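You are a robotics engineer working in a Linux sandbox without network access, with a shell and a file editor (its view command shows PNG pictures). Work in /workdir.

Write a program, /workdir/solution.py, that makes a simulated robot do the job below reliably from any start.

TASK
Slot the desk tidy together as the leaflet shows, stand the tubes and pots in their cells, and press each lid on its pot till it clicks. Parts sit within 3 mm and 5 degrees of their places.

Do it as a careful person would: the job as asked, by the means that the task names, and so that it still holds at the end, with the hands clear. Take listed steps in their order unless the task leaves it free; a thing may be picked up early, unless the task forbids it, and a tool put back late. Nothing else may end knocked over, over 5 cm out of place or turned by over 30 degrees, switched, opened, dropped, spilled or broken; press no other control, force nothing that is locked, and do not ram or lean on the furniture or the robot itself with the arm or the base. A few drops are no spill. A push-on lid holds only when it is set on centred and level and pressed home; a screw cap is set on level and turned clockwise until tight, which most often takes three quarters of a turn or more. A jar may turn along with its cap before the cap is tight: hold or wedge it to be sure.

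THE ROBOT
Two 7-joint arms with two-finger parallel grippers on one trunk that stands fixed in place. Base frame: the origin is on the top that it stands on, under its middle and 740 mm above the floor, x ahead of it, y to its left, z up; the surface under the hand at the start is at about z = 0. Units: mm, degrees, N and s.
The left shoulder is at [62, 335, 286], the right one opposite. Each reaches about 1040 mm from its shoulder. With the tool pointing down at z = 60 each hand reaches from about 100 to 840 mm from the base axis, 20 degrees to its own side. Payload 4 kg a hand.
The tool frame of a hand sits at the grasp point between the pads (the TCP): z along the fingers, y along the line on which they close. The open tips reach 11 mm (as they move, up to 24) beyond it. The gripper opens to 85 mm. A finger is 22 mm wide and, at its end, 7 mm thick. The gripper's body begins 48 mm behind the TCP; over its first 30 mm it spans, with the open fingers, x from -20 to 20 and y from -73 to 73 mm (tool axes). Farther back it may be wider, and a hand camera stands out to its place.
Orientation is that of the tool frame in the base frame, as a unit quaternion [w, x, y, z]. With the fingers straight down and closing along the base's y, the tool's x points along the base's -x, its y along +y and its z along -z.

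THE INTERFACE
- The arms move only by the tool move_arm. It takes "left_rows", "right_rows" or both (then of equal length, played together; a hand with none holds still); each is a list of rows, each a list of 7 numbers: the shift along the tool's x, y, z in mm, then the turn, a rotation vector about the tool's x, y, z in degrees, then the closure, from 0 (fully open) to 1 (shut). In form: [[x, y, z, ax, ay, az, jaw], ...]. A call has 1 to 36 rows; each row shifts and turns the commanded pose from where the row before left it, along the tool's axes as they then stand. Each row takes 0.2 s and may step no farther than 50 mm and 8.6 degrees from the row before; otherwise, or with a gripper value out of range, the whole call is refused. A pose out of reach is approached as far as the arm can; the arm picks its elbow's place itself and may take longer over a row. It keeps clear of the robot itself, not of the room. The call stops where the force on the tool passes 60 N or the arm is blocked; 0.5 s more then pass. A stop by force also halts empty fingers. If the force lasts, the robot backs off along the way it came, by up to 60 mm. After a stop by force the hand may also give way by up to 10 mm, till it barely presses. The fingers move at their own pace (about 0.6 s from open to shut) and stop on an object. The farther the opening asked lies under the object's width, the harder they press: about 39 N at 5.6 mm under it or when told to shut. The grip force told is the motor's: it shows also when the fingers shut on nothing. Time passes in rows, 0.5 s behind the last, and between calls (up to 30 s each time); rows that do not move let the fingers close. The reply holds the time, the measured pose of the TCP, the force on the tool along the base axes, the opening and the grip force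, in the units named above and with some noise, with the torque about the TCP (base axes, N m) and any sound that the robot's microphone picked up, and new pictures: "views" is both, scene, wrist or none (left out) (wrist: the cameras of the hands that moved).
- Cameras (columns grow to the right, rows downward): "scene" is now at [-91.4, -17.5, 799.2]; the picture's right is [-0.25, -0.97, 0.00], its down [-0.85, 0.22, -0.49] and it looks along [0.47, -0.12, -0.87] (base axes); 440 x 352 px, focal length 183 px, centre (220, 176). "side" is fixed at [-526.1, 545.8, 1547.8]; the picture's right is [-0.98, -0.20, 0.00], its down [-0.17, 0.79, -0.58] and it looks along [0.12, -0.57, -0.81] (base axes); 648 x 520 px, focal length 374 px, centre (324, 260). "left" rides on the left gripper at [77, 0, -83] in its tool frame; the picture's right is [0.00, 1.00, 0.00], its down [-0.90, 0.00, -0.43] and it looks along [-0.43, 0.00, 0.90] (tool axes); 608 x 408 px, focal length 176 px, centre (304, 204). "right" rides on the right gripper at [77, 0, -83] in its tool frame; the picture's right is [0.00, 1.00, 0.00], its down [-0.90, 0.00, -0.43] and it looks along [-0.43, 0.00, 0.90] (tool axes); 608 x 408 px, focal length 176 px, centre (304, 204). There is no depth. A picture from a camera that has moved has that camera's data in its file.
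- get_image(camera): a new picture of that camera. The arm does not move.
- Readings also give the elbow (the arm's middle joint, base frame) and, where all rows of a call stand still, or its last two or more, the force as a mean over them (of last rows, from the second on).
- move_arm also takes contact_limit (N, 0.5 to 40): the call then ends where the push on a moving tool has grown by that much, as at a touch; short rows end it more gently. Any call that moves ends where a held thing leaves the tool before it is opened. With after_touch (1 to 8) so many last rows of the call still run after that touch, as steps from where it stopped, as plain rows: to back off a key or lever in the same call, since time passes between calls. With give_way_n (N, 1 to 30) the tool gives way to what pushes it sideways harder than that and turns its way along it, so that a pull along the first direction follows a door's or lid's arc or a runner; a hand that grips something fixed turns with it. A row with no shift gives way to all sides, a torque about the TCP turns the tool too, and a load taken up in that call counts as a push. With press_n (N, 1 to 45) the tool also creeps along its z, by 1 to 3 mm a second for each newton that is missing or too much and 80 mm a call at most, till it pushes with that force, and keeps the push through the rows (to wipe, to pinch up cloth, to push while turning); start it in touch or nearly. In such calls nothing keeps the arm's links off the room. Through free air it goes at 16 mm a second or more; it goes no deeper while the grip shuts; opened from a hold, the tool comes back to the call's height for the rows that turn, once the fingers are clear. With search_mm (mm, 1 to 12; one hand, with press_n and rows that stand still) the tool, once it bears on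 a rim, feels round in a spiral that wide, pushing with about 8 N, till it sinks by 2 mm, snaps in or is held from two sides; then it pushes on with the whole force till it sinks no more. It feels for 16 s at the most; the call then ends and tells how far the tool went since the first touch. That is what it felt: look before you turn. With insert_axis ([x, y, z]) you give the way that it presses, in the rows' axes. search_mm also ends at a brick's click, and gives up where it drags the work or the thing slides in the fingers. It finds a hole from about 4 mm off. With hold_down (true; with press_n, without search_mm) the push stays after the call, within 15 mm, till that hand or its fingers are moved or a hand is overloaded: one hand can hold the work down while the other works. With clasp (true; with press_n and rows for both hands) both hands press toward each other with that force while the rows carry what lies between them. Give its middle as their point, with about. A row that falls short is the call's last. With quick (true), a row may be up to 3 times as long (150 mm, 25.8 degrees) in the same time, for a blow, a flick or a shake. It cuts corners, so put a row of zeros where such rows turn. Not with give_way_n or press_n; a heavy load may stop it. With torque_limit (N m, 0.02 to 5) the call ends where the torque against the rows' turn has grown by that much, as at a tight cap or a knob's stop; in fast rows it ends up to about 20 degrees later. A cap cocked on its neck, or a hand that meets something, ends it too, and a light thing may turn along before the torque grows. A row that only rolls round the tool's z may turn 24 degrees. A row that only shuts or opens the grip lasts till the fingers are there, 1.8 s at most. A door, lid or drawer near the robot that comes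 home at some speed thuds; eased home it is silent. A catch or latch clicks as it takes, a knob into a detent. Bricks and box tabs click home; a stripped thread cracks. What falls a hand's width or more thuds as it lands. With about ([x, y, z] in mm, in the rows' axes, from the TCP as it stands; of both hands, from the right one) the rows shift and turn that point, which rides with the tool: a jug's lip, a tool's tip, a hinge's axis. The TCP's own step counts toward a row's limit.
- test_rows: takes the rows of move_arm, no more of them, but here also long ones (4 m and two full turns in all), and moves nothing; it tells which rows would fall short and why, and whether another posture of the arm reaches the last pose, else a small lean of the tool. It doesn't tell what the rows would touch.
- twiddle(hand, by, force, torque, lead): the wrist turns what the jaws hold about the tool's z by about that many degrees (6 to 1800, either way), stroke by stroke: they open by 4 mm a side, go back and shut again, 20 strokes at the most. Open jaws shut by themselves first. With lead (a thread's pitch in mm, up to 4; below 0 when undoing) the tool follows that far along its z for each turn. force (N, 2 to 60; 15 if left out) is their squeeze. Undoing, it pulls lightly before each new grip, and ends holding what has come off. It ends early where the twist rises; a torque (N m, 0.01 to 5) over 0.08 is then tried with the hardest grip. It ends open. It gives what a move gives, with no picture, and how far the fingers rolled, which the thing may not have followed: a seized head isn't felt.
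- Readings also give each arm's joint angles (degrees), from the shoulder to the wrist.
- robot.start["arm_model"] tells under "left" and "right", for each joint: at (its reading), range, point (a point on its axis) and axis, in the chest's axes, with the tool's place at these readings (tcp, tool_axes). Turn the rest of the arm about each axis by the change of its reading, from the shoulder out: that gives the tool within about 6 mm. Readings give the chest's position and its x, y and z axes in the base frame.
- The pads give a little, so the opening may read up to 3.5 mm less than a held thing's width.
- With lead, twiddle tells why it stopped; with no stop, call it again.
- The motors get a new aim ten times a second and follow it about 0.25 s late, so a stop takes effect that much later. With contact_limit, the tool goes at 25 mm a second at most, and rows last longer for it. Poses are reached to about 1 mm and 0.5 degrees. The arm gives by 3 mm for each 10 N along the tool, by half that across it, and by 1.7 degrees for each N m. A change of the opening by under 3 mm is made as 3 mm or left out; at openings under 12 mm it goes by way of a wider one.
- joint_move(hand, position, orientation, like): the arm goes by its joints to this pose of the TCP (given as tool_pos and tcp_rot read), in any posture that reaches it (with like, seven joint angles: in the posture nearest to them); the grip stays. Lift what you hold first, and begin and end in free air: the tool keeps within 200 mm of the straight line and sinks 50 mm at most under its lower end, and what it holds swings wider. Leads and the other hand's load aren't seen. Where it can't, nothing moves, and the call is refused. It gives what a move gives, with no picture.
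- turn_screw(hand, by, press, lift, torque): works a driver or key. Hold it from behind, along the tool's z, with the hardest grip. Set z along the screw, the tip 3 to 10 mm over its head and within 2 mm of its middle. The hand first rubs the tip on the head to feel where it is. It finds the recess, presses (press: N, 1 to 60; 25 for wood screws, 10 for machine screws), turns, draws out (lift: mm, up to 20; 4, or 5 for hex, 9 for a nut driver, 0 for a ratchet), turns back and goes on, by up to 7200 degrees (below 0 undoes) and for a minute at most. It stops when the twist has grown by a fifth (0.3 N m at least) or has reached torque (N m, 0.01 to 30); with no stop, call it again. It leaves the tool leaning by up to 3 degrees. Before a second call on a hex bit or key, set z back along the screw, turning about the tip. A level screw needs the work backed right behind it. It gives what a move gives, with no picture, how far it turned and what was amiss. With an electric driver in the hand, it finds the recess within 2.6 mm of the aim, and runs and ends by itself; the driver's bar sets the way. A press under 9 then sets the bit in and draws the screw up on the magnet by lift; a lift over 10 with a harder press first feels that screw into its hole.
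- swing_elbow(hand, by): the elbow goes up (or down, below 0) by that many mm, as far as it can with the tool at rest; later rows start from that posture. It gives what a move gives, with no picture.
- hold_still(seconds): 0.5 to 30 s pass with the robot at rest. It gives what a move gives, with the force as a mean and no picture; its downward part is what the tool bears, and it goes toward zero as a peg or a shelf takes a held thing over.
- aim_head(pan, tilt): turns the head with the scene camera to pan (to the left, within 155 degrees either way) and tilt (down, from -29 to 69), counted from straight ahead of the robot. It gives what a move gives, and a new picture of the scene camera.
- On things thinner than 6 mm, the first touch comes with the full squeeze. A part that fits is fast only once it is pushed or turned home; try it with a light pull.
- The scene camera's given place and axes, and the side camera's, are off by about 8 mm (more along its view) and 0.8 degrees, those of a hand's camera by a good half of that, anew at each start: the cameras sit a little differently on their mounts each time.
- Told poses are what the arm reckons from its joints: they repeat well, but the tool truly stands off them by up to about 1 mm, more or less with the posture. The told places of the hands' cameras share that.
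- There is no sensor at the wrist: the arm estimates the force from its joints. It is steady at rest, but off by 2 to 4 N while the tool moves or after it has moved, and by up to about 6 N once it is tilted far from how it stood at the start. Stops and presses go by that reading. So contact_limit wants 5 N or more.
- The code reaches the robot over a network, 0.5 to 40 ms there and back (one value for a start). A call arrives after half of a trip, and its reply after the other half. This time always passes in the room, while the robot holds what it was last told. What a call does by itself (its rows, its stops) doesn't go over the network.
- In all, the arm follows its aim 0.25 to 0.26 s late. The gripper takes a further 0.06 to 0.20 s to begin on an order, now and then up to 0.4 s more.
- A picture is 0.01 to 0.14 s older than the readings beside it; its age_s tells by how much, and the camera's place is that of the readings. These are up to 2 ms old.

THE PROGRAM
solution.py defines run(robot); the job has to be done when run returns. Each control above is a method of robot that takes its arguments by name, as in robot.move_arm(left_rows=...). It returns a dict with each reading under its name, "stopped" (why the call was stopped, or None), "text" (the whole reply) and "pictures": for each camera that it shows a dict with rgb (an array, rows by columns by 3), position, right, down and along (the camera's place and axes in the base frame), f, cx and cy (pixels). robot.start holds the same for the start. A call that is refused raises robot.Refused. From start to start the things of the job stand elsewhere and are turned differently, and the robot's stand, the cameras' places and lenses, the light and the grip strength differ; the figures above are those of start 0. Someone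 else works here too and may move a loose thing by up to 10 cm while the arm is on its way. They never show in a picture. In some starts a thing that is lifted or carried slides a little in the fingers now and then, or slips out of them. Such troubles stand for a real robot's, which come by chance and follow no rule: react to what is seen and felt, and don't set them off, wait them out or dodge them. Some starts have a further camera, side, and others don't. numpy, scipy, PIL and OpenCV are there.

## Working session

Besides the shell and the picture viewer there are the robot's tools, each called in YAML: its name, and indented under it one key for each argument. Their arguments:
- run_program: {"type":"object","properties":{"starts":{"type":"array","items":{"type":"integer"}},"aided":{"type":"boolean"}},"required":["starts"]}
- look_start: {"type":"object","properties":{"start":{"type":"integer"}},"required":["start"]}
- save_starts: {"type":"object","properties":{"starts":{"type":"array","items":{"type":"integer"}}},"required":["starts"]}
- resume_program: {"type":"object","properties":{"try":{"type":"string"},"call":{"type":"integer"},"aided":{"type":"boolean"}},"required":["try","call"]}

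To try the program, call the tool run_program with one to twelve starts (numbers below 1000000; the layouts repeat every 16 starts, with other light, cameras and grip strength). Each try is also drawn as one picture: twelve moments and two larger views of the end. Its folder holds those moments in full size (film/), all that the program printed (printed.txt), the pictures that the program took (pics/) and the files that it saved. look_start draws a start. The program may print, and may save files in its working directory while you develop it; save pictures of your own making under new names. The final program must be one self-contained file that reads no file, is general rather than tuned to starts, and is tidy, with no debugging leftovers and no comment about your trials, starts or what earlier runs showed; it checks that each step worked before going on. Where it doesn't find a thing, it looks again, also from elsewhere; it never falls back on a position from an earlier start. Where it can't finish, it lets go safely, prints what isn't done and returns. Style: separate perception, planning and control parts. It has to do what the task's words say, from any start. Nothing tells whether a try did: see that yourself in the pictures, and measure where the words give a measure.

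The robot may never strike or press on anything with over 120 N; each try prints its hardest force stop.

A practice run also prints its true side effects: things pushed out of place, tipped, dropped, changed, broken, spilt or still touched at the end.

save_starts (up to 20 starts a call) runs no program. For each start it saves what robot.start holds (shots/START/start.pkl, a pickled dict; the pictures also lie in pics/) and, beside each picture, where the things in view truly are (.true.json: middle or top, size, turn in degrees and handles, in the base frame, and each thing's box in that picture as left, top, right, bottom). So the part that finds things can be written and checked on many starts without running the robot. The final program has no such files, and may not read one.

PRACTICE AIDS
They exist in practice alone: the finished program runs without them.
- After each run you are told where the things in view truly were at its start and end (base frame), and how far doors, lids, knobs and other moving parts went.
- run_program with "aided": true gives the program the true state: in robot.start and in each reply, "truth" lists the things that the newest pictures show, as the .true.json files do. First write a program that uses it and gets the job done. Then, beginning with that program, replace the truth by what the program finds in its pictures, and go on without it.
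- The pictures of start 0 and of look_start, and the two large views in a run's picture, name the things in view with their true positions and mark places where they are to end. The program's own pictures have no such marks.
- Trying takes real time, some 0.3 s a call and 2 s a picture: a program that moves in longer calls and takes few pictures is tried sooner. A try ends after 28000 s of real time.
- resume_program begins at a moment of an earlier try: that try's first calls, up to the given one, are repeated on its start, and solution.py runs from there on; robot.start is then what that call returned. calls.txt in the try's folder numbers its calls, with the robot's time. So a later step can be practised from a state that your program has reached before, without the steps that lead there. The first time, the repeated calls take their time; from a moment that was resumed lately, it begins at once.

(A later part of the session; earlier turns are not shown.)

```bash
    def inspect(self, part):
        """Looks straight down on a fitted part.  Returns its pose in the base's frame; None if it isn't at its place."""
        scene = self.scene
        self.go(overhead(self.arm, (scene.base @ part.home).apply(part.height * UP)))
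        views = [self.track()]
        guess, blockers = scene.base @ part.home, scene.solids(but=[part])
        if isinstance(part, Panel):
            fit = fit_standing_panel(views, part, guess, blockers)
        else:
            fit = fit_round(views, part, guess, blockers, (6, 3, 2))
        pose = scene.base.inverse() @ fit.pose
        note('inspect', self, part, fit, pose)
        return pose if fit.share() > 0.4 else None


class Handler(Scout):
    """Takes parts into a hand, however they stand or lie, and sets them down."""

    def __init__(self, robot):
        super().__init__(robot)
        self.stands = {}

    def reach(self, goal, way_out):
        """Brings the fingers to the goal, the last bit against the way out.  Returns whether nothing was in the way."""
        above = goal.shifted((DEEPEST + 8.0) * way_out)
        self.go(above)
        self.arm.settle(above, 0.4)
        return not self.arm.guide(above, straight(above, goal, 5.0), contact_limit=8.0)

    def withdraw(self, opening, way_out=UP):
        """Opens the fingers and draws back."""
        arm = self.arm
        arm.hold = None
        arm.grip(min(opening, FULL_OPENING))
        arm.move(arm.aim.shifted((DEEPEST + 8.0) * way_out), 10.0)
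        arm.move(arm.aim.at_height(max(arm.aim.pos[2], LOOKING_HEIGHT + 20.0)))

    def give_up_grip(self, opening, way_out):
        note('missed', self)
        self.scene.bumps.append(self.arm.tips)
        self.withdraw(opening, way_out)

    def grip_top(self, part, pose):
        """Shuts the fingers on the top of a part.  Returns whether they hold it."""
        arm = self.arm
        arm.grip(gripping_opening(part))
        note('grip', self)
        if abs(arm.opening - part.width) < 2.5:
            taken = between_pads(part, pose.inverse() @ arm.pose)
            arm.hold = Hold(part, arm.opening, taken, taken, arm.look() if isinstance(part, Panel) else None)
        return bool(arm.hold)

    def take_as_planned(self, part, plan):
        """Grips a part by its top, after a look whether it is still there.  Returns whether that worked."""
        scene, planned_at = self.scene, self.scene.loose[part]
        self.use(plan.arm)
        arm = self.arm
        arm.asked = approach_opening(part)
        self.go((spun(planned_at, plan.spin_from) @ plan.grasp).at_height(max(LOOKING_HEIGHT, planned_at.pos[2] + 150.0)))
        views = [arm.look()]
        seen, aside = self.sight(part, views)
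        if not seen:
            self.search_for(part, planned_at.pos)
            return False
        scene.loose[part] = seen
        if apart(seen, planned_at) > 8.0:
            return False
        pose, way_out, opening = spun(seen, plan.spin_from), seen.rot[:, 2], approach_opening(part) + 2.0 * max(0.0, aside - 1.0)
        arm.asked = opening
        clear = self.reach(pose @ plan.grasp, way_out)
        still, _ = self.sight(part, [*views[:isinstance(part, Panel)], arm.look()], SURE / 2)
        if clear and still and apart(still, seen) < 4.0 and self.grip_top(part, pose):
            del scene.loose[part]
            arm.move(arm.aim.shifted(15.0 * way_out), 5.0)
            return True
        self.give_up_grip(opening, way_out)
        self.search_for(part, seen.pos)
        return False

    def pinch(self, part, pinch):
        """Grips a fallen part across its width and lifts it a little.  Returns whether that worked."""
        self.use(pinch.arm)
        arm, way_out, opening = self.arm, -pinch.tool.rot[:, 2], min(FULL_OPENING, pinch.width + 11.0)
        arm.asked = opening
        self.reach(pinch.tool, way_out)
        note('pinching', self, pinch)
        if np.linalg.norm(arm.pose.pos - pinch.tool.pos) < 3.5:
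            arm.grip(pinch.width - 9.0)
            note('pinched', self, pinch)
            if abs(arm.opening - pinch.width) < 6.0:
                grasp = self.scene.loose.pop(part).inverse() @ arm.pose
                arm.hold = Hold(part, arm.opening, grasp, grasp)
                arm.move(arm.aim.shifted(15.0 * UP), 5.0)
                return True
        self.give_up_grip(opening, way_out)
        self.search_for(part, pinch.tool.pos)
        return False

    def drag(self, panel, drag):
        """Bears on a fallen panel with the shut fingers and drags it along."""
        self.use(drag.arm)
        arm = self.arm
        arm.asked = 0.0
        self.reach(drag.tool.shifted(-8.0 * UP), UP)
        note('bearing', self, drag.tool.pos)
        arm.move(arm.aim.shifted(drag.shift), 4.0, press_n=7.0)
        note('dragged', self)
        self.withdraw(0.0)
        self.search_for(panel, arm.pose.pos)

    def hand_over(self, panel, pinch):
        """Picks up a lying panel and passes it to the other hand.  Returns that hand's plan; None if it failed."""
        scene, lay = self.scene, self.scene.loose[panel]
        if not self.pinch(panel, pinch):
            return None
        giver, taker = sorted(self.arms, key=lambda arm: arm is not pinch.arm)
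        self.go(pinch.goal @ giver.hold.grasp, pinch.goal.pos[2])
        views, guess = [giver.look()], giver.hold.pose(giver.pose)
        self.check_hold()
        self.arm, taker.asked = taker, approach_opening(panel) + 10.0
        views += self.views_from(poses_beside(panel, guess, taker))
        fit = fit_held_out(views, panel, guess, [])
        pose = fit_any_way(views[1:], panel, fit.pose, reaches=(2, 1.5), slack=(1, 1, 1, 0.5, 0.5, 0.5)).pose
        plan = plan_passing(panel, pose, giver.pose, giver.opening, taker, scene, obstacles(panel, scene, self.arms))
        note('offered', self, panel, fit, pose, guess, plan)
        if plan and fit.share() > 0.4 and not giver.has_dropped:
            if self.reach(pose @ plan.grasp, pose.rot[:, 2]) and self.grip_top(panel, pose):
                self.arm = giver
                self.withdraw(pinch.width + 12.0, -giver.pose.rot[:, 2])
                self.use(taker)
                return plan
            self.give_up_grip(approach_opening(panel) + 10.0, pose.rot[:, 2])
        self.use(giver)
        self.check_hold()
        self.set_down(lay)
        self.search_for(panel, lay.pos)
        return None

    def set_down(self, pose):
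        """Brings the held part to a pose on the table or on a tray, and lets it go there."""
        arm, opening = self.arm, self.hold.opening + 9.0
        goal = pose @ self.hold.grasp
        self.go(goal.shifted(30.0 * UP), self.carrying_height())
        arm.move(goal.shifted(-6.0 * UP), 3.0, contact_limit=6.0)
        note('set down', self, goal.pos)
        self.withdraw(opening, -arm.pose.rot[:, 2])

    def carrying_height(self):
        return TALLEST + 35.0 + np.linalg.norm(self.hold.grasp.pos)

    def pick_up_panel(self, panel, may_drag):
        """Takes one step toward holding a fallen panel by its top.  Returns the plan for it once it is so held."""
        pinch = plan_handover(panel, self.scene, self.arms)
        note('handover', panel, pinch)
        drag = plan_drag(panel, self.scene, self.arms) if not pinch or (may_drag and pinch.cost > AWKWARD) else None
        if drag:
            note('drag', drag)
            return self.drag(panel, drag)
        if not pinch:
            raise Stuck(f"the {panel.name} lies out of the fingers' reach")
        return self.hand_over(panel, pinch)

    def stand_up(self, part):
        """Stands a fallen cup or lid up again, where it stood before."""
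        place = self.stands.get(part, self.scene.loose[part]).pos * [1, 1, 0]
        pinch = plan_standing_up(part, place, self.scene, self.arms)
        note('standing up', part, pinch)
        if not pinch:
            raise Stuck(f"the {part.name} lies out of the fingers' reach")
        if self.pinch(part, pinch):
            self.set_down(pinch.goal)
            self.search_for(part, place)

    def take(self, part):
        """Gets the part into a hand, held by its top.  Returns the plan for it; None if it turns out to be fitted."""
        scene = self.scene
        scene.bumps.clear()
        if part not in scene.loose:
            self.search_for(part)
        for tries in range(8):
            if part in scene.fitted:
                return None
            plan = plan_taking(part, scene, self.arms, self.arm)
            if plan:
                note('plan', part, plan)
                self.stands.setdefault(part, scene.loose[part])
                plan = plan if self.take_as_planned(part, plan) else None
            elif isinstance(part, Panel):
                plan = self.pick_up_panel(part, may_drag=tries % 3 < 2)
            else:
                self.stand_up(part)
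            if plan:
                return plan
        raise Stuck(f"the {part.name} could not be taken")


class Job(Handler):
    """Fits the parts in the leaflet's order."""

    def tool_for(self, pose):
        """The tool's pose that brings the held part to a pose in the base's frame."""
        return self.scene.base @ pose @ self.hold.grasp

    def misplacement(self, target):
        """How far the held part is off the target: a shift in the base's axes, and the tilt."""
        pose = self.scene.base.inverse() @ self.hold.pose(self.arm.pose)
        return pose.pos - target.pos, pose.tilt

    def carry_over(self, target):
        """Carries the held part to above its place, and looks there how things stand."""
        height = self.carrying_height()
        for _ in range(3):
            goal = self.tool_for(target).at_height(height)
            self.go(goal, height)
            self.track()
            if apart(self.tool_for(target), goal) < 15.0:
                break

    def hover(self, pose):
        """Brings the held part exactly to a pose in the base's frame, after a last look.  Returns the tool's pose."""
        for _ in range(3):
            self.carry_over(pose)
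            self.arm.move(self.tool_for(pose.shifted(UP)))
            before = self.scene.base
            self.track(trifle=5.0)
            if self.scene.base is before:
                break
        goal = self.tool_for(pose)
        self.arm.move(goal)
        self.arm.settle(goal, 0.3)
        self.check_hold()
        return goal

    def seated(self, target):
        """Whether the held part has gone all the way down, and a panel level too."""
        part = self.hold.part
        self.hold.update(self.arm.look())
        self.check_hold()
        shift, tilt = self.misplacement(target)
        note('seated', self, shift, tilt)
        if isinstance(part, Panel):
            return shift[2] < (4.0 if part in self.strayed else 2.2) and tilt < 2.0
        return shift[2] < 27.0

    def slot_sloping(self, panel, target):
        for aside, beyond in ((0.0, 0.0), (0.0, 2.0), (1.5, 2.0), (-1.5, 2.0), (3.0, 4.0), (-3.0, 4.0)):
            dip, rest = tilt_in(panel, self.hold, aside, beyond)
            start = self.hover(dip[0])
            trim = start.inverse() @ self.arm.aim
            if not self.arm.follow([self.tool_for(pose) @ trim for pose in dip[1:]], contact_limit=6.0):
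                self.arm.follow([self.tool_for(pose) @ trim for pose in rest], contact_limit=8.0)
                if self.seated(target):
                    return True
            note('retry', self)
            self.arm.move(self.arm.aim.shifted(14.0 * UP), 4.0)
        return False

    def lower_in(self, part, target):
        for aside in ((0, 0), (0, 0), (0, 1), (0, -1), (1, 0), (-1, 0), (0, 2), (0, -2)):
            pose = target @ level(*(1.5 if isinstance(part, Panel) else 4.0) * np.array(aside), 0.0)
            start = self.hover(pose.shifted(entry_height(part) * UP))
            self.arm.guide(start, straight(start, self.tool_for(pose.shifted(-5.0 * UP)), 4.0), contact_limit=8.0)
            if self.seated(target):
                return True
            self.arm.move(self.arm.aim.at_height(start.pos[2]), 8.0)
        return False

    def press_on(self, lid, target):
        for _ in range(2):
            pose = Pose(self.scene.fitted[lid.pot].pos + (lid.pot.height - PLUG) * UP, target.rot)
            start = self.hover(pose.shifted(entry_height(lid) * UP))
            self.arm.guide(start, straight(start, self.tool_for(pose.shifted(-3.0 * UP)), 2.0), contact_limit=8.0)
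            self.check_hold()
            note('touch', self, self.misplacement(pose))
            for options in ({}, {"search_mm": 5.0}):
                clicked = self.arm.press(28.0, **options)
                note('press', self, self.misplacement(pose))
                if clicked:
                    return True
            self.arm.move(self.arm.aim.at_height(start.pos[2]), 4.0)
        return False

    def let_go(self, part):
        """Lets a fitted part go.  Returns where the tool stood, in the base's frame."""
        self.arm.hold = None
        self.arm.grip(release_opening(part))
        stood = self.scene.base.inverse() @ self.arm.pose
        self.withdraw(release_opening(part))
        return stood

    def centre(self, part, stood):
        """Shifts a cup, or a pot by its lid's knob, to the middle of its cell.  Returns whether it is there.

        It is gripped again just where the tool stood when it was let go, so only the shift need be exact."""
        for tries_left in range(3, -1, -1):
            pose = self.inspect(part)
            if not pose:
                return False
            self.scene.fitted[part] = pose
            if apart(pose, part.home) < CENTRED or not tries_left:
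                return True
            arm, tool = self.arm, self.scene.base @ stood
            self.reach(tool, UP)
            arm.settle(tool, 0.3)
            arm.grip(gripping_opening(part))
            shift = self.scene.base.rot @ (part.home.pos - pose.pos)
            arm.follow([arm.aim.shifted(2.0 * UP), *[arm.aim.shifted(2.0 * UP + shift)] * 2, arm.aim.shifted(shift)])
            note('shifted', self, shift)
            stood = self.let_go(part)

    def straighten(self, panel):
        """Sets a sloping panel upright if it leans in its groove, as the slotted panels need it."""
        pose = self.inspect(panel)
        aside = top_offset(panel, pose, panel.home) if pose else 0.0
        plan = aside > 2.5 and plan_taking(panel, self.scene, self.arms, self.arm)
        if plan and plan.cost < CRAMPED:
            self.use(plan.arm)
            self.arm.asked = approach_opening(panel) + 2.0 * aside
            if self.reach(self.scene.base @ panel.home @ plan.grasp, UP):
                self.arm.grip(gripping_opening(panel))
            note('straightened', self, aside)
            self.let_go(panel)

    def install(self, part):
        """Takes a part and fits it, or looks where it has got to instead."""
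        if part is SLOTTED[0]:
            for panel in SLOPING:
                self.straighten(panel)
        plan = self.take(part)
        if not plan:
            return
        target = spun(part.home, plan.spin_to)
        fitting = self.slot_sloping if part in SLOPING else self.press_on if part in LIDS else self.lower_in
        if fitting(part, target):
            stood = self.let_go(part)
            self.scene.fitted[part] = part.home
            if self.inspect(part) if isinstance(part, Panel) else self.centre(part, stood):
                return
        else:
            self.set_down(self.stands[part])
        self.search_for(part, self.arm.pose.pos)

    def fit(self, part):
        for _ in range(5):
            try:
                self.install(part)
            except Dropped as drop:
                note('DROPPED', self)
                self.search_for(part, *drop.args)
            if part in self.scene.fitted:
                return
        raise Stuck(f"the {part.name} would not go in")

    def review(self, part):
        """A last look at a tube or at a lidded pot, which is centred again if it has shifted."""
        pose = self.inspect(part)
        if not pose:
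            self.search_for(part, self.scene.base.apply(part.home.pos))
            self.fit(part)
        elif apart(pose, part.home) > CENTRED + 1.0:
            self.scene.fitted[part] = pose
            plan = plan_taking(part, self.scene, self.arms, self.arm)
            if plan and plan.cost < CRAMPED:
                self.use(plan.arm)
                self.arm.asked = release_opening(part)
                self.centre(part, spun(pose, plan.spin_from) @ plan.grasp)

    def do(self):
        self.survey()
        for part in PARTS:
            self.fit(part)
        for part in TUBES + LIDS:
            self.review(part)

    def clear_hands(self):
        """Sets down what a hand may still hold, and takes both hands out of the way."""
        for self.arm in self.arms:
            with contextlib.suppress(Stuck, Dropped):
                if self.hold:
                    self.set_down(self.stands.get(self.hold.part, self.hold.pose(self.arm.pose).at_height(0.0)))
        self.use(None)


def run(robot):
    job = Job(robot)
    try:
        job.do()
    except (Stuck, robot.Refused) as trouble:
        print(f"Not finished: {trouble}.  Not fitted:", ", ".join(part.name for part in PARTS if part not in job.scene.fitted))
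    with contextlib.suppress(Stuck, robot.Refused):
        job.clear_hands()

E
cat > e.py <<'E'
from ed import *
cut('35','def survey_poses',None,'''def survey_poses(arm):
    """Two high poses that show the arm's half of the table."""
    if arm.side == "left":
        return [pointing_down([250, 60, 380], 90), pointing_down([400, 150, 380], 180)]
    return [pointing_down([400, -270, 380], 180), pointing_down([220, -170, 380], 270)]


def parking_pose(arm):
    """A pose that keeps the arm out of the other's way."""
    return pointing_down([330, 480, 360], 170) if arm.side == "left" else pointing_down([330, -500, 360], 190)


''')
R='/workdir/dev/rec.py'
cut(R,"    if tag=='anyway':","    elif tag=='searched'","""    if tag=='judged': pass
    elif tag=='neighbour':
        if a[1].share()<=.3 or apart(a[1].pose,a[2])>2 or a[1].pose.tilt>1: log('  neighbour',a[0].name,_fit(a[1]),a[2].local(a[1].pose.pos),round(a[1].pose.tilt),_err(a[0],a[1].pose))
    elif tag=='drag': q=a[0]; log('DRAG',q.arm.side,round(q.cost),q.tool.pos,q.shift)
""")
sub(R,"log('PINCH',a[0].name,q and (q.arm.side,round(q.cost),q.tool.pos,round(180-q.tool.tilt),round(q.width,1),q.then and q.then.grasp.pos))",
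"log('PINCH',a[0].name,q and f'{q.arm.side} {q.cost:.0f} {q.tool.pos} lean{180-q.tool.tilt:.0f} w{q.width:.1f} to{q.goal.tilt:.0f}')")
cut(R,"    elif tag=='held out'","    elif tag=='found'","""    elif tag=='offered': j,p,f,pose,g,q=a; log(' ',tag,_fit(f),_err(p,f.pose),'own',_err(p,pose),round(pose.tilt,1),'guess',_err(p,g),q and f'{q.cost:.0f} {q.grasp.pos}')
""")
E
python3 e.py; cd ..; dev/build.sh dev/rec.py; grep -n "survey_poses\|\.park" dev/src/*.py dev/drops.py
```

```text
2358 solution.py
dev/src/35_plan.py:389:def survey_poses(arm):
dev/src/50_job.py:84:        self.arms[0].swing_to(survey_poses(self.arms[0])[0])
dev/src/50_job.py:88:            own = self.views_from(survey_poses(arm))
dev/drops.py:27:    Job.park_=Job.park; _insp=Job.inspect
```

```bash
cd /workdir/dev; cat > e.py <<'E'
from ed import *
sub('50','''        self.strayed = set()

    @property''','''        self.strayed = set()
        self.stands = {}

    @property''')
sub('50','''    def __init__(self, robot):
        super().__init__(robot)
        self.stands = {}

''','')
sub('50','''                self.scene.loose[part] = sighting.pose

''','''                self.scene.loose[part] = sighting.pose
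        self.stands = dict(self.scene.loose)

''')
sub('50','''                self.stands.setdefault(part, scene.loose[part])
''','''                if not isinstance(part, Panel) and (part not in self.stands or scene.loose[part].pos[2] < 5.0):
                    self.stands[part] = scene.loose[part]
''')
sub('50','''"""Moves the hands' cameras about and keeps the scene up to date."""''','''"""Moves the hands' cameras about and keeps the scene up to date.

    `strayed` are the parts that had to be searched for; `stands` tells where a part can be put back."""''')
sub('/workdir/dev/drops.py',"    Job.park_=Job.park; _insp=Job.inspect\n    Job.inspect=lambda self,p: _insp(self,p) if p in self.scene.fitted else None\n","    Job.review=lambda self,p: None\n")
sub('/workdir/dev/drops.py',"        raise Dropped\n","        a.hold=None; raise Dropped(a.pose.pos)\n")
E
python3 e.py; cd ..; cat > dev/sy.py <<'E'
from dv import *
def setup(s):
    st=pickle.load(open(f'/workdir/shots/{s}/start.pkl','rb')); rb=types.SimpleNamespace(start=st); arms=[Arm(rb,'right'),Arm(rb,'left')]
    T=truth(s); b=T['grooved base']; sc=Scene(level(*b['centre'][:2],0,b['yaw']))
    ys=T['medium slotted panel']['centre'][1]; sc.racks={RACKS[0]:level(355,ys+212,0,-90),RACKS[1]:level(470,ys,0)}
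    for p in PARTS:
        n=p.name.replace(' tube',' pen tube').replace(' pot',' little pot' if p in POTS else ' pot')
        if isinstance(p,Panel): sc.loose[p]=sc.seat(p)
        elif n in T: sc.loose[p]=level(*T[n]['centre'][:2],0)
    return sc,arms
E
cat > dev/a.py <<'E'
from sy import *
import time
for s in range(16):
    sc,arms=setup(s); w=arms[1]; out=[]; t=time.time()
    for p in PARTS:
        if p in sc.loose:
            q=plan_taking(p,sc,arms,w); w=q.arm; tip=q.grasp.apply([0,0,tip_reach(p.width)])
            out.append(f"{q.arm.side[0]}{(p.top(tip[1]) if isinstance(p,Panel) else p.height)-tip[2]:.0f}{'' if abs(q.grasp.pos[1])<1 else '@%d'%q.grasp.pos[1]}/{q.cost:.0f}"); del sc.loose[p]
        sc.fitted[p]=p.home
    print(s,*out,round(time.time()-t))
E
python3 dev/a.py
```

```text
0 l34/15 l34/14 l34/12 l34/5 l34/8 l34/9 l20/6 l17/25 r27/13 r34/6 l9/37 l12/22 r12/27 r12/11 l12/11 10
1 l34/14 l34/15 l34/14 l34/6 l34/7 l34/8 l20/8 l26/15 l27/11 r34/10 l12/21 l12/21 r12/27 r12/11 l12/12 10
2 r34/27 r34/13 r34/13 r34/6 r34/9 r34/10 r20/9 r20/11 r27/7 r34/4 r12/19 r12/21 l12/27 r12/12 l12/11 9
3 l34/15 l34/16 l34/15 l34/9 l34/7 l34/8 l20/5 r20/18 r27/9 r34/4 l12/21 l12/22 l12/22 l12/7 l12/7 9
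4 l34/16 l34/18 l34/17 l34/10 l27@-12/33 l34/13 l20/7 r20/16 r27/8 r34/7 r12/18 l12/26 r12/28 r12/8 r12/6 9
5 l34/14 l34/15 l34/14 l34/5 l34/7 l34/8 l20/5 l20/11 r27/13 r34/4 r12/15 l12/26 l12/21 r12/11 l12/12 8
6 l34/16 l34/16 l34/16 r34/11 r34/10 r34/11 r20/8 r20/11 r27/8 r34/4 l12/21 r12/27 r12/23 r12/6 l12/11 8
7 l34/15 l34/15 l34/15 l34/9 l34/7 l34/8 l9@12/33 l20/11 r27/13 r34/4 r12/20 r12/24 r12/22 r12/7 r12/6 8
8 l34/15 l34/16 l34/16 r34/12 r34/10 r34/11 r20/8 r20/11 r27/8 r34/4 r12/16 r12/24 r12/24 r12/6 l12/11 8
9 l34/15 l34/13 l34/11 l34/7 l34/7 l34/8 l9/24 l20/12 l33/13 r34/9 l12/20 l12/21 r12/27 r11/14 r12/6 10
10 l34/15 l34/15 l34/15 l34/9 l34/7 l34/8 l9@12/36 l20/16 r27/13 r34/6 r12/17 r12/24 l12/26 l12/10 l12/6 10
11 l34/14 l34/15 l34/14 l34/5 l34/7 l34/8 l20/7 l20/13 r27/13 r34/4 l12/26 l12/21 r12/26 r12/7 r12/6 9
12 l34/14 l34/13 l34/11 l34/6 l34/7 l34/8 l20/8 l20/14 r27/13 r34/4 l12/21 l12/21 l8/44 l12/7 l11/18 10
13 l34/15 l34/15 l34/15 l34@12/17 l34/7 l34/7 l20/5 l20/12 l27/8 l33/9 r12/21 r12/22 l12/26 r12/11 l12/11 9
14 l34/14 l34/13 l34/11 l34@28/22 l34/7 l34/8 l20/7 r20/16 r27/8 r34/7 l10/25 l12/21 r12/28 r12/6 r12/6 7
15 l34/14 l34/15 l34/14 l34/7 l34/7 l34/8 l20/7 l20/11 r27/13 r34/4 l12/21 l12/21 r12/27 r12/6 r12/6 8
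```

```bash
cd /workdir; cat > dev/a.py <<'E'
from sy import *
import time
rng=np.random.default_rng(0)
def lying(p,at,tilt,way):
    R=about_z(way)@turn([0,tilt,0]); mid=p.filling().mean(0)
    return Pose(at*[1,1,0]-R@mid*[1,1,0]-(p.corners()@R.T)[:,2].min()*UP,R)
for s in (0,3,5,9):
  for p,tilt in ((TUBES[1],90),(POTS[1],90),(LIDS[0],140),(LIDS[1],90)):
    sc,arms=setup(s)
    for o in PARTS[:PARTS.index(p)]: sc.loose.pop(o,None); sc.fitted[o]=o.home
    place=sc.loose[p].pos; way=rng.uniform(0,360); sc.loose[p]=lying(p,place+about_z(way)@[p.height/3,0,0],tilt,way); t=time.time()
    q=plan_standing_up(p,place,sc,arms)
    print(s,p.name,place[:2],round(way),q and f'{q.arm.side} {q.cost:.0f} {q.tool.pos} lean{180-q.tool.tilt:.0f} to{q.goal.tilt:.0f} endlean{180-(q.goal@sc.loose[p].inverse()@q.tool).tilt:.0f}',round(time.time()-t,1))
from dd import cases
for c in cases([(17,57),(17,56)])[:2]+cases([(17,58)])[1:4]:
    t=time.time(); S=find_any_way(c.views,c.part,c.scene,c.place,150.); c.scene.loose[c.part]=S.pose
    q=plan_handover(c.part,c.scene,arms); t1=time.time(); d=plan_drag(c.part,c.scene,arms)
    print(c.run,c.n,f'{S.sureness:.2f}',S.pose.apply([0,0,36.5]),c.truth['centre'],round(S.pose.tilt),q and round(q.cost),d and (round(d.cost),d.tool.pos,d.shift),round(t1-t),round(time.time()-t1))
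E
python3 dev/a.py
```

```text
0 teal tube [ 391. -382.] 229 right 28 [ 367.23 -409.65   33.68] lean15 to15 endlean60 0.1
0 orange pot [ 299. -243.] 97 right 57 [ 296.44 -222.49   34.09] lean0 to30 endlean60 0.5
0 red pot lid [193. 123.] 15 right 71 [207.23 126.75  28.44] lean30 to50 endlean60 0.4
0 orange pot lid [482. 180.] 6 left 56 [490.62 180.9   40.09] lean0 to30 endlean60 0.2
3 teal tube [ 333. -283.] 293 right 42 [ 347.72 -318.05   39.47] lean15 to15 endlean60 0.2
3 orange pot [ 405. -182.] 329 right 13 [ 429.93 -197.22   30.55] lean45 to0 endlean45 0.3
3 red pot lid [370.  84.] 218 left 96 [359.54  75.71  35.44] lean15 to65 endlean60 0.5
3 orange pot lid [261.  91.] 263 left 67 [259.89  82.41  40.09] lean0 to30 endlean60 0.7
5 teal tube [ 359. -345.] 196 right 46 [ 326.91 -354.02   34.09] lean0 to30 endlean60 0.1
5 orange pot [ 143. -115.] 337 left 30 [ 164.84 -124.44   33.68] lean15 to15 endlean60 0.5
5 red pot lid [172. 111.] 294 right 84 [176.74 100.2   29.65] lean15 to65 endlean60 0.4
5 orange pot lid [573. 229.] 1 left 72 [578.54 229.1   33.68] lean15 to45 endlean60 0.1
9 teal tube [ 270. -322.] 309 left 58 [ 288.87 -345.58   33.68] lean15 to45 endlean60 0.1
9 orange pot [ 161. -131.] 12 left 28 [ 184.27 -126.02   33.68] lean15 to15 endlean60 0.6
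9 red pot lid [115.  -1.] 263 None 0.2
9 orange pot lid [476.  77.] 63 left 56 [479.9   84.74  40.09] lean0 to30 endlean60 0.7
(17, 57) 24 0.93 [334.5   21.98  16.79] [334.0, 22.0, 17.0] 90 None (13, array([331.85,  13.91,  43.09]), array([-12.5 , -21.65,   0.  ])) 8 1
(17, 56) 24 0.79 [353.79 301.62  19.18] [353.0, 301.0, 19.0] 122 None (37, array([352.67, 295.53,  49.64]), array([-38.97,  22.5 ,   0.  ])) 7 0
(17, 58) 39 0.69 [353.61 209.35  43.84] [354.0, 210.0, 43.0] 35 None (35, array([353.63, 215.88,  62.34]), array([ 0., 70.,  0.])) 7 0
(17, 58) 46 0.70 [353.92 211.3   45.17] [354.0, 212.0, 44.0] 32 None (34, array([353.98, 217.47,  63.29]), array([ 0., 70.,  0.])) 6 0
(17, 58) 53 0.70 [359.85 215.85  17.55] [360.0, 216.0, 18.0] 90 15 (31, array([357.8 , 224.1 ,  43.85]), array([-60.62,  35.  ,   0.  ])) 7 1
```

```bash
cd /workdir; cat > dev/a.py <<'E'
from sy import *
rng=np.random.default_rng(0)
def lying(p,at,tilt,way):
    R=about_z(way)@turn([0,tilt,0]); mid=p.filling().mean(0)
    return Pose(at*[1,1,0]-R@mid*[1,1,0]-(p.corners()@R.T)[:,2].min()*UP,R)
for s,p,way in ((0,TUBES[1],229),(0,POTS[1],97),(5,TUBES[1],196),(9,TUBES[1],309)):
    sc,arms=setup(s)
    for o in PARTS[:PARTS.index(p)]: sc.loose.pop(o,None); sc.fitted[o]=o.home
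    place=sc.loose[p].pos; pose=sc.loose[p]=lying(p,place+about_z(way)@[p.height/3,0,0],90,way)
    pts=obstacles(p,sc,arms); c=pose.apply(p.filling().mean(0)); fl=floor(sc,c,step=10.)
    print(s,p.name,c)
    for side in(1,-1):
      for lean in(30,45):
        tool=pointing_down(c,way+90+90*side,side*lean).nudged([0,0,10-tip_reach(44),0,0,0]); a=arms[0]; j=a.posture(tool); h=a.posture(tool.at_height(227))
        print(' ',side,lean,j is not None and j.round(),h is not None and h[5].round(),round(clearance(tool,58,pts)),round(clearance(tool,58,fl)))
E
python3 dev/a.py; python3 -c "
import pickle;st=pickle.load(open('/workdir/shots/0/start.pkl','rb'));print(st['arm_model']['right']['range'])"
```

```text
0 teal tube [ 369.13 -407.16   22.  ]
  1 30 [-44.  39.   0. 137. -80.  30.  -8.] 56.0 30 10
  1 45 [-57.  49.   0. 135. -78.  44.   5.] 64.0 30 9
  -1 30 [-44.  39.   0. 137. -80.  30. 172.] 56.0 30 10
  -1 45 [ -57.   49.    0.  135.  -78.   44. -175.] 64.0 30 9
0 orange pot [ 296.48 -222.49   22.  ]
  1 30 [ 51.  40.   0. 126.  34.  40.  15.] 74.0 -20 10
  1 45 [ 58.  50.   0. 117.  33.  56.  10.] 83.0 -21 -1
  -1 30 [  51.   40.    0.  126.   34.   40. -165.] 74.0 -5 10
  -1 45 [  58.   50.    0.  117.   33.   56. -170.] 83.0 -21 9
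5 teal tube [ 326.96 -354.19   22.  ]
  1 30 False False -6 10
  1 45 False False -23 9
  -1 30 False False -6 10
  -1 45 False False -23 9
9 teal tube [ 290.98 -347.9    22.  ]
  1 30 [-23.  41.   0. 123. -19.  44. -10.] 79.0 10 10
  1 45 [-27.  51.   0. 111. -19.  61.  -8.] 90.0 -1 9
  -1 30 [-23.  41.   0. 123. -19.  44. 170.] 79.0 10 10
  -1 45 [-27.  51.   0. 111. -19.  61. 172.] 90.0 -1 9
[[-175.0, 175.0], [-126.0, 126.0], [-175.0, 175.0], [2.0, 145.0], [-175.0, 175.0], [-117.0, 117.0], [-175.0, 175.0]]
```

```bash
cd /workdir; ls dev dev/src runs; wc -l dev/src/*; cat dev/build.sh dev/final.sh dev/drops.py dev/rec.py dev/sm.sh dev/lg.sh
```

```text
dev:
a.py
b.py
build.sh
cal0.py
dd.py
drops.py
dv.py
e.py
e1.py
e2.py
e3.py
e4.py
e5.py
e6.py
e7.py
e8.py
e9.py
ed.py
fallback_016.py
final.sh
lg.sh
mont.py
pr.sh
rec.py
sm.sh
src
sy.py
t.py
t2.py
t3.py
tplan.py
vt.py
xlib.py

dev/src:
00_head.py
05_robot.py
10_kit.py
20_view.py
22_search.py
25_base.py
26_parts.py
27_fallen.py
28_held.py
35_plan.py
40_arm.py
50_job.py

runs:
002_start1
003_start0
004_start0
005_start0
006_start0
007_start0
008_start0
009_start0
010_start16
010_start17
010_start18
010_start19
010_start20
010_start21
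010_start22
010_start23
011_start24
011_start25
011_start26
011_start27
011_start28
011_start29
011_start30
011_start31
012_start16
012_start20
012_start21
012_start28
013_start33
013_start34
013_start35
013_start39
014_start40
014_start41
014_start42
014_start43
015_start44
015_start45
015_start46
015_start47
015_start48
015_start49
015_start50
015_start51
016_start52
016_start53
016_start54
016_start55
017_start56
017_start57
017_start58
017_start59
   150 dev/src/00_head.py
    29 dev/src/05_robot.py
   173 dev/src/10_kit.py
   240 dev/src/20_view.py
    53 dev/src/22_search.py
    97 dev/src/25_base.py
   105 dev/src/26_parts.py
   205 dev/src/27_fallen.py
    58 dev/src/28_held.py
   400 dev/src/35_plan.py
   162 dev/src/40_arm.py
   602 dev/src/50_job.py
  2274 total
#!/bin/bash
cd /workdir; cat dev/src/*.py "$@" > solution.py; python3 -c "import ast;ast.parse(open('solution.py').read())" && wc -l solution.py
#!/bin/bash
cd /workdir; cat dev/src/*.py | grep -v '^ *note(' > solution.py; python3 -c "import ast;ast.parse(open('solution.py').read())" && wc -l solution.py; python3 -m pyflakes solution.py 2>/dev/null


# ---- deliberate releases on the way ----
_carry=Job.carry_over
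_D={}
def _drop_carry(self,target):
    part=self.hold.part
    if part not in _D and part in _D['which']:
        _D[part]=1; a=self.arm; rng=_D['rng']; h=self.carrying_height()
        R=route(a,self.tool_for(target).at_height(h),h)
        n=int(rng.choice([1,2,2,3,3,4,len(R)//2+1,len(R)-1]))
        rows=a._rows(R[:n+2])
        for r in rows[n:]:
            r[6]=1-(part.width+8)/85; r[3]+=rng.normal()*_D['spin']
            k=np.linalg.norm(r[3:6]); r[3:6]=[float(x*min(1,8.5/max(k,1e-6))) for x in r[3:6]]
        a.asked=part.width+8
        a.reply=a.robot.move_arm(**{a.side+'_rows':rows[:36]}); a.aim=a.pose
        log('EVENT drop',part.name,n,a.pose.pos)
        a.hold=None; raise Dropped(a.pose.pos)
    return _carry(self,target)
Job.carry_over=_drop_carry
_run2=run
def run(robot):
    seed=int(abs(robot.start['left_tool_pos'][0])*10+abs(robot.start['right_tool_pos'][1])*70)
    _D.update(rng=np.random.default_rng(seed),which=SLOPING+SLOTTED,spin=2.0)
    del PARTS[7:]
    Job.review=lambda self,p: None
    _run2(robot)


# ---- development recorder ----
import pickle as _pk, sys as _sys, time as _tm
np.set_printoptions(precision=1,suppress=True,linewidth=200)
_S={'truth':[], 'n':0, 'time':0}
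_LOGF=open('log.txt','w')
def log(*a):
    print(f"{_S['time']:.0f} v{_S['n']-1}",*a,file=_LOGF,flush=True)
_look=Arm.look
def _rec_look(self,*a,**k):
    v=_look(self,*a,**k)
    f=_sys._getframe(1); tags=[]
    while f and len(tags)<4: tags.append(f.f_code.co_name); f=f.f_back
    _S['truth']=self.reply.get('truth') or []; _S['n']+=1; _S['time']=self.reply['time']
    with open('views.pkl','ab') as fh:
        _pk.dump(dict(tag='<'.join(tags),side=self.side,rgb=v.rgb.astype(np.uint8),f=v.focal,tool=(v.tool.pos,v.tool.rot),opening=v.opening,
                  mount=(self.mount.pos,self.mount.rot),time=self.reply['time'],truth=self.reply.get('truth')),fh)
    return v
Arm.look=_rec_look
def _extra(r): return [l[:170] for l in r['text'].split('\n') if l.strip() and not l.startswith(('left_','right_','time','chest','head','left joints','right joints','stopped','pictures'))]
def _short(s): return s and ('TOUCH' if 'changed by as much' in s else s[-90:])
_follow=Arm.follow
def _rec_follow(self,poses,**o):
    s=_follow(self,poses,**o); _S['time']=self.reply['time']
    e=_extra(self.reply) if 'views' not in o else [l for l in _extra(self.reply) if 'heard' in l]
    if (s and 'changed by as much' not in s) or e: log('   !',_short(s),e,self.pose.pos,self.joints.round())
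    return s
Arm.follow=_rec_follow
_sw=Arm.swing_to
def _rec_sw(self,goal):
    j=self.joints; t=self.reply['time']; _sw(self,goal)
    if abs(self.joints[2])>12 or self.reply['stopped'] or self.reply['time']==t: log('   swing',j.round(),'->',self.joints.round(),self.pose.pos-goal.pos,round(self.reply['time']-t,1),self.reply['stopped'])
Arm.swing_to=_rec_sw
_NAME={p:p.name.replace(' tube',' pen tube').replace(' pot',' little pot' if p in POTS else ' pot') for p in PARTS}
for _p in SLOPING: _NAME[_p]='sloping panel'
def _tr(name,near=None):
    T=[t for t in _S['truth'] if t['name']==name]
    if near is not None: T.sort(key=lambda t:np.linalg.norm(np.array(t['centre'])-near))
    return T[0] if T else None
def _mid(p): return np.array([0,0,36.5 if p in SLOPING else p.height/2])
def _err(p,pose):
    t=pose and _tr(_NAME[p],pose.apply(_mid(p)))
    return f"err{pose.local(t['centre'])-_mid(p)} tilt{t['tilt']}" if t else ''
def _berr(pose):
    t=_tr('grooved base')
    return f"berr{pose.local(t['centre'])[:2]} {wrap(t['yaw']-pose.yaw):.1f}" if t else ''
def _fit(f): return f"s{f.share():.2f} n{f.count()} fl{f.count(FLUTES)}"
def _arm(j): a=j.arm; return f"{a.pose.pos} F{a.force} op{a.opening} {_short(a.reply['stopped']) or ''}"
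def _held(j):
    h=j.hold
    if not h: return ''
    d=h.taken@h.grasp.inverse(); sl=np.r_[d.apply(_mid(h.part))-_mid(h.part),turn_vector(d.rot)]
    return (f"SLIP{sl} " if np.abs(sl).max()>.01 else '')+'held '+_err(h.part,h.pose(j.arm.pose))
def note(tag,*a):
    if tag=='judged': pass
    elif tag=='neighbour':
        if a[1].share()<=.3 or apart(a[1].pose,a[2])>2 or a[1].pose.tilt>1: log('  neighbour',a[0].name,_fit(a[1]),a[2].local(a[1].pose.pos),round(a[1].pose.tilt),_err(a[0],a[1].pose))
    elif tag=='drag': q=a[0]; log('DRAG',q.arm.side,round(q.cost),q.tool.pos,q.shift)
    elif tag=='searched':
        j,p,s,place=a; sc=j.scene
        log('  searched',p.name,f"{s.sureness:.2f}",s.pose.pos,round(s.pose.tilt),_err(p,s.pose))
        with open('scenes.pkl','ab') as fh:
            _pk.dump(dict(part=p.name,n=_S['n'],place=place,base=(sc.base.pos,sc.base.rot),racks=[(q.pos,q.rot) for q in sc.racks.values()],
              loose={k.name:(q.pos,q.rot) for k,q in sc.loose.items()},fitted=[k.name for k in sc.fitted],truth=[t for t in _S['truth'] if t['name']==_NAME[p]]),fh)
    elif tag in('handover','standing up'):
        q=a[1]; log('PINCH',a[0].name,q and f'{q.arm.side} {q.cost:.0f} {q.tool.pos} lean{180-q.tool.tilt:.0f} w{q.width:.1f} to{q.goal.tilt:.0f}')
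    elif tag in('pinching','pinched'): log(' ',tag,_arm(a[0]),'off',a[0].arm.pose.pos-a[1].tool.pos)
    elif tag=='offered': j,p,f,pose,g,q=a; log(' ',tag,_fit(f),_err(p,f.pose),'own',_err(p,pose),round(pose.tilt,1),'guess',_err(p,g),q and f'{q.cost:.0f} {q.grasp.pos}')
    elif tag=='found' or (tag=='confirm' and len(a)==2): log(' ',tag,a[0].name,f"{a[1].sureness:.2f}",a[1].pose and a[1].pose.pos[:2],_err(a[0],a[1].pose))
    elif tag=='confirm': log(' ',tag,_fit(a[1]),'own',_fit(a[2]),_err(a[0],a[2].pose))
    elif tag=='calibrated': d=CAMERA_MOUNT.inverse()@a[0]; log(tag,d.pos,turn_vector(d.rot),_fit(a[1]),a[1].pose.pos,_berr(a[1].pose))
    elif tag=='rack': log(tag,a[1].pose.pos,round(a[1].pose.yaw,1),_fit(a[1]))
    elif tag in('track','refound'): log(' ',tag,_fit(a[1]),'moved',a[0].scene.base.local(a[1].pose.pos)[:2],_berr(a[1].pose),_held(a[0]))
    elif tag=='plan': q=a[1]; log('PART',a[0].name,q.arm.side,round(q.cost),q.grasp.pos,round(math.degrees(math.acos(-q.grasp.rot[2,2]))),q.spin_from,q.spin_to)
    elif tag=='seated': log(' ',tag,a[1],round(a[2],1),_arm(a[0]),_held(a[0]))
    elif tag=='inspect':
        j,p,f,pose=a; t=_tr(_NAME[p],f.pose.apply(_mid(p))); b=_tr('grooved base')
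        log(' ',tag,p.name,_fit(f),(pose.pos-p.home.pos)[:2],t and b and f"TRUE{level(*b['centre'][:2],0,b['yaw']).local(t['centre'])-p.home.apply(_mid(p))} tilt{t['tilt']}")
    elif tag=='lies': log(tag,_tr(_NAME[a[1]],a[0].arm.pose.pos*[1,1,0]),[t for t in _S['truth'] if t['tilt']>5])
    else: log(' ',tag,*[_arm(x) if isinstance(x,Scout) else x for x in a])
_run=run
def run(robot):
    try: _run(robot)
    finally: log('END'); print('time',_S['time'],'views',_S['n'])
#!/bin/bash
# notable lines of all logs of a run number
cd /workdir
for d in runs/$1*; do n=$(basename $d); echo "== $n $(cat $d/printed.txt | tr '\n' ' ' | cut -c1-200)"; dev/lg.sh $n | awk '/PART/{p=$0; sub(/.*PART /,"",p); split(p,a," (left|right)"); part=a[1]} /!|SLIP|retry|missed|DROP|refound|searched|shifted|swing|lies|EVENT/ && !/heard: snap/ {print "[" part "] " $0}' | cut -c1-${2:-190}; done
sed -E 's/array//g; s/ +/ /g; s/\[ /[/g; s/ \]/]/g; s/\. / /g; s/\.\]/]/g; s/-0 /0 /g' /workdir/runs/$1/log.txt
```

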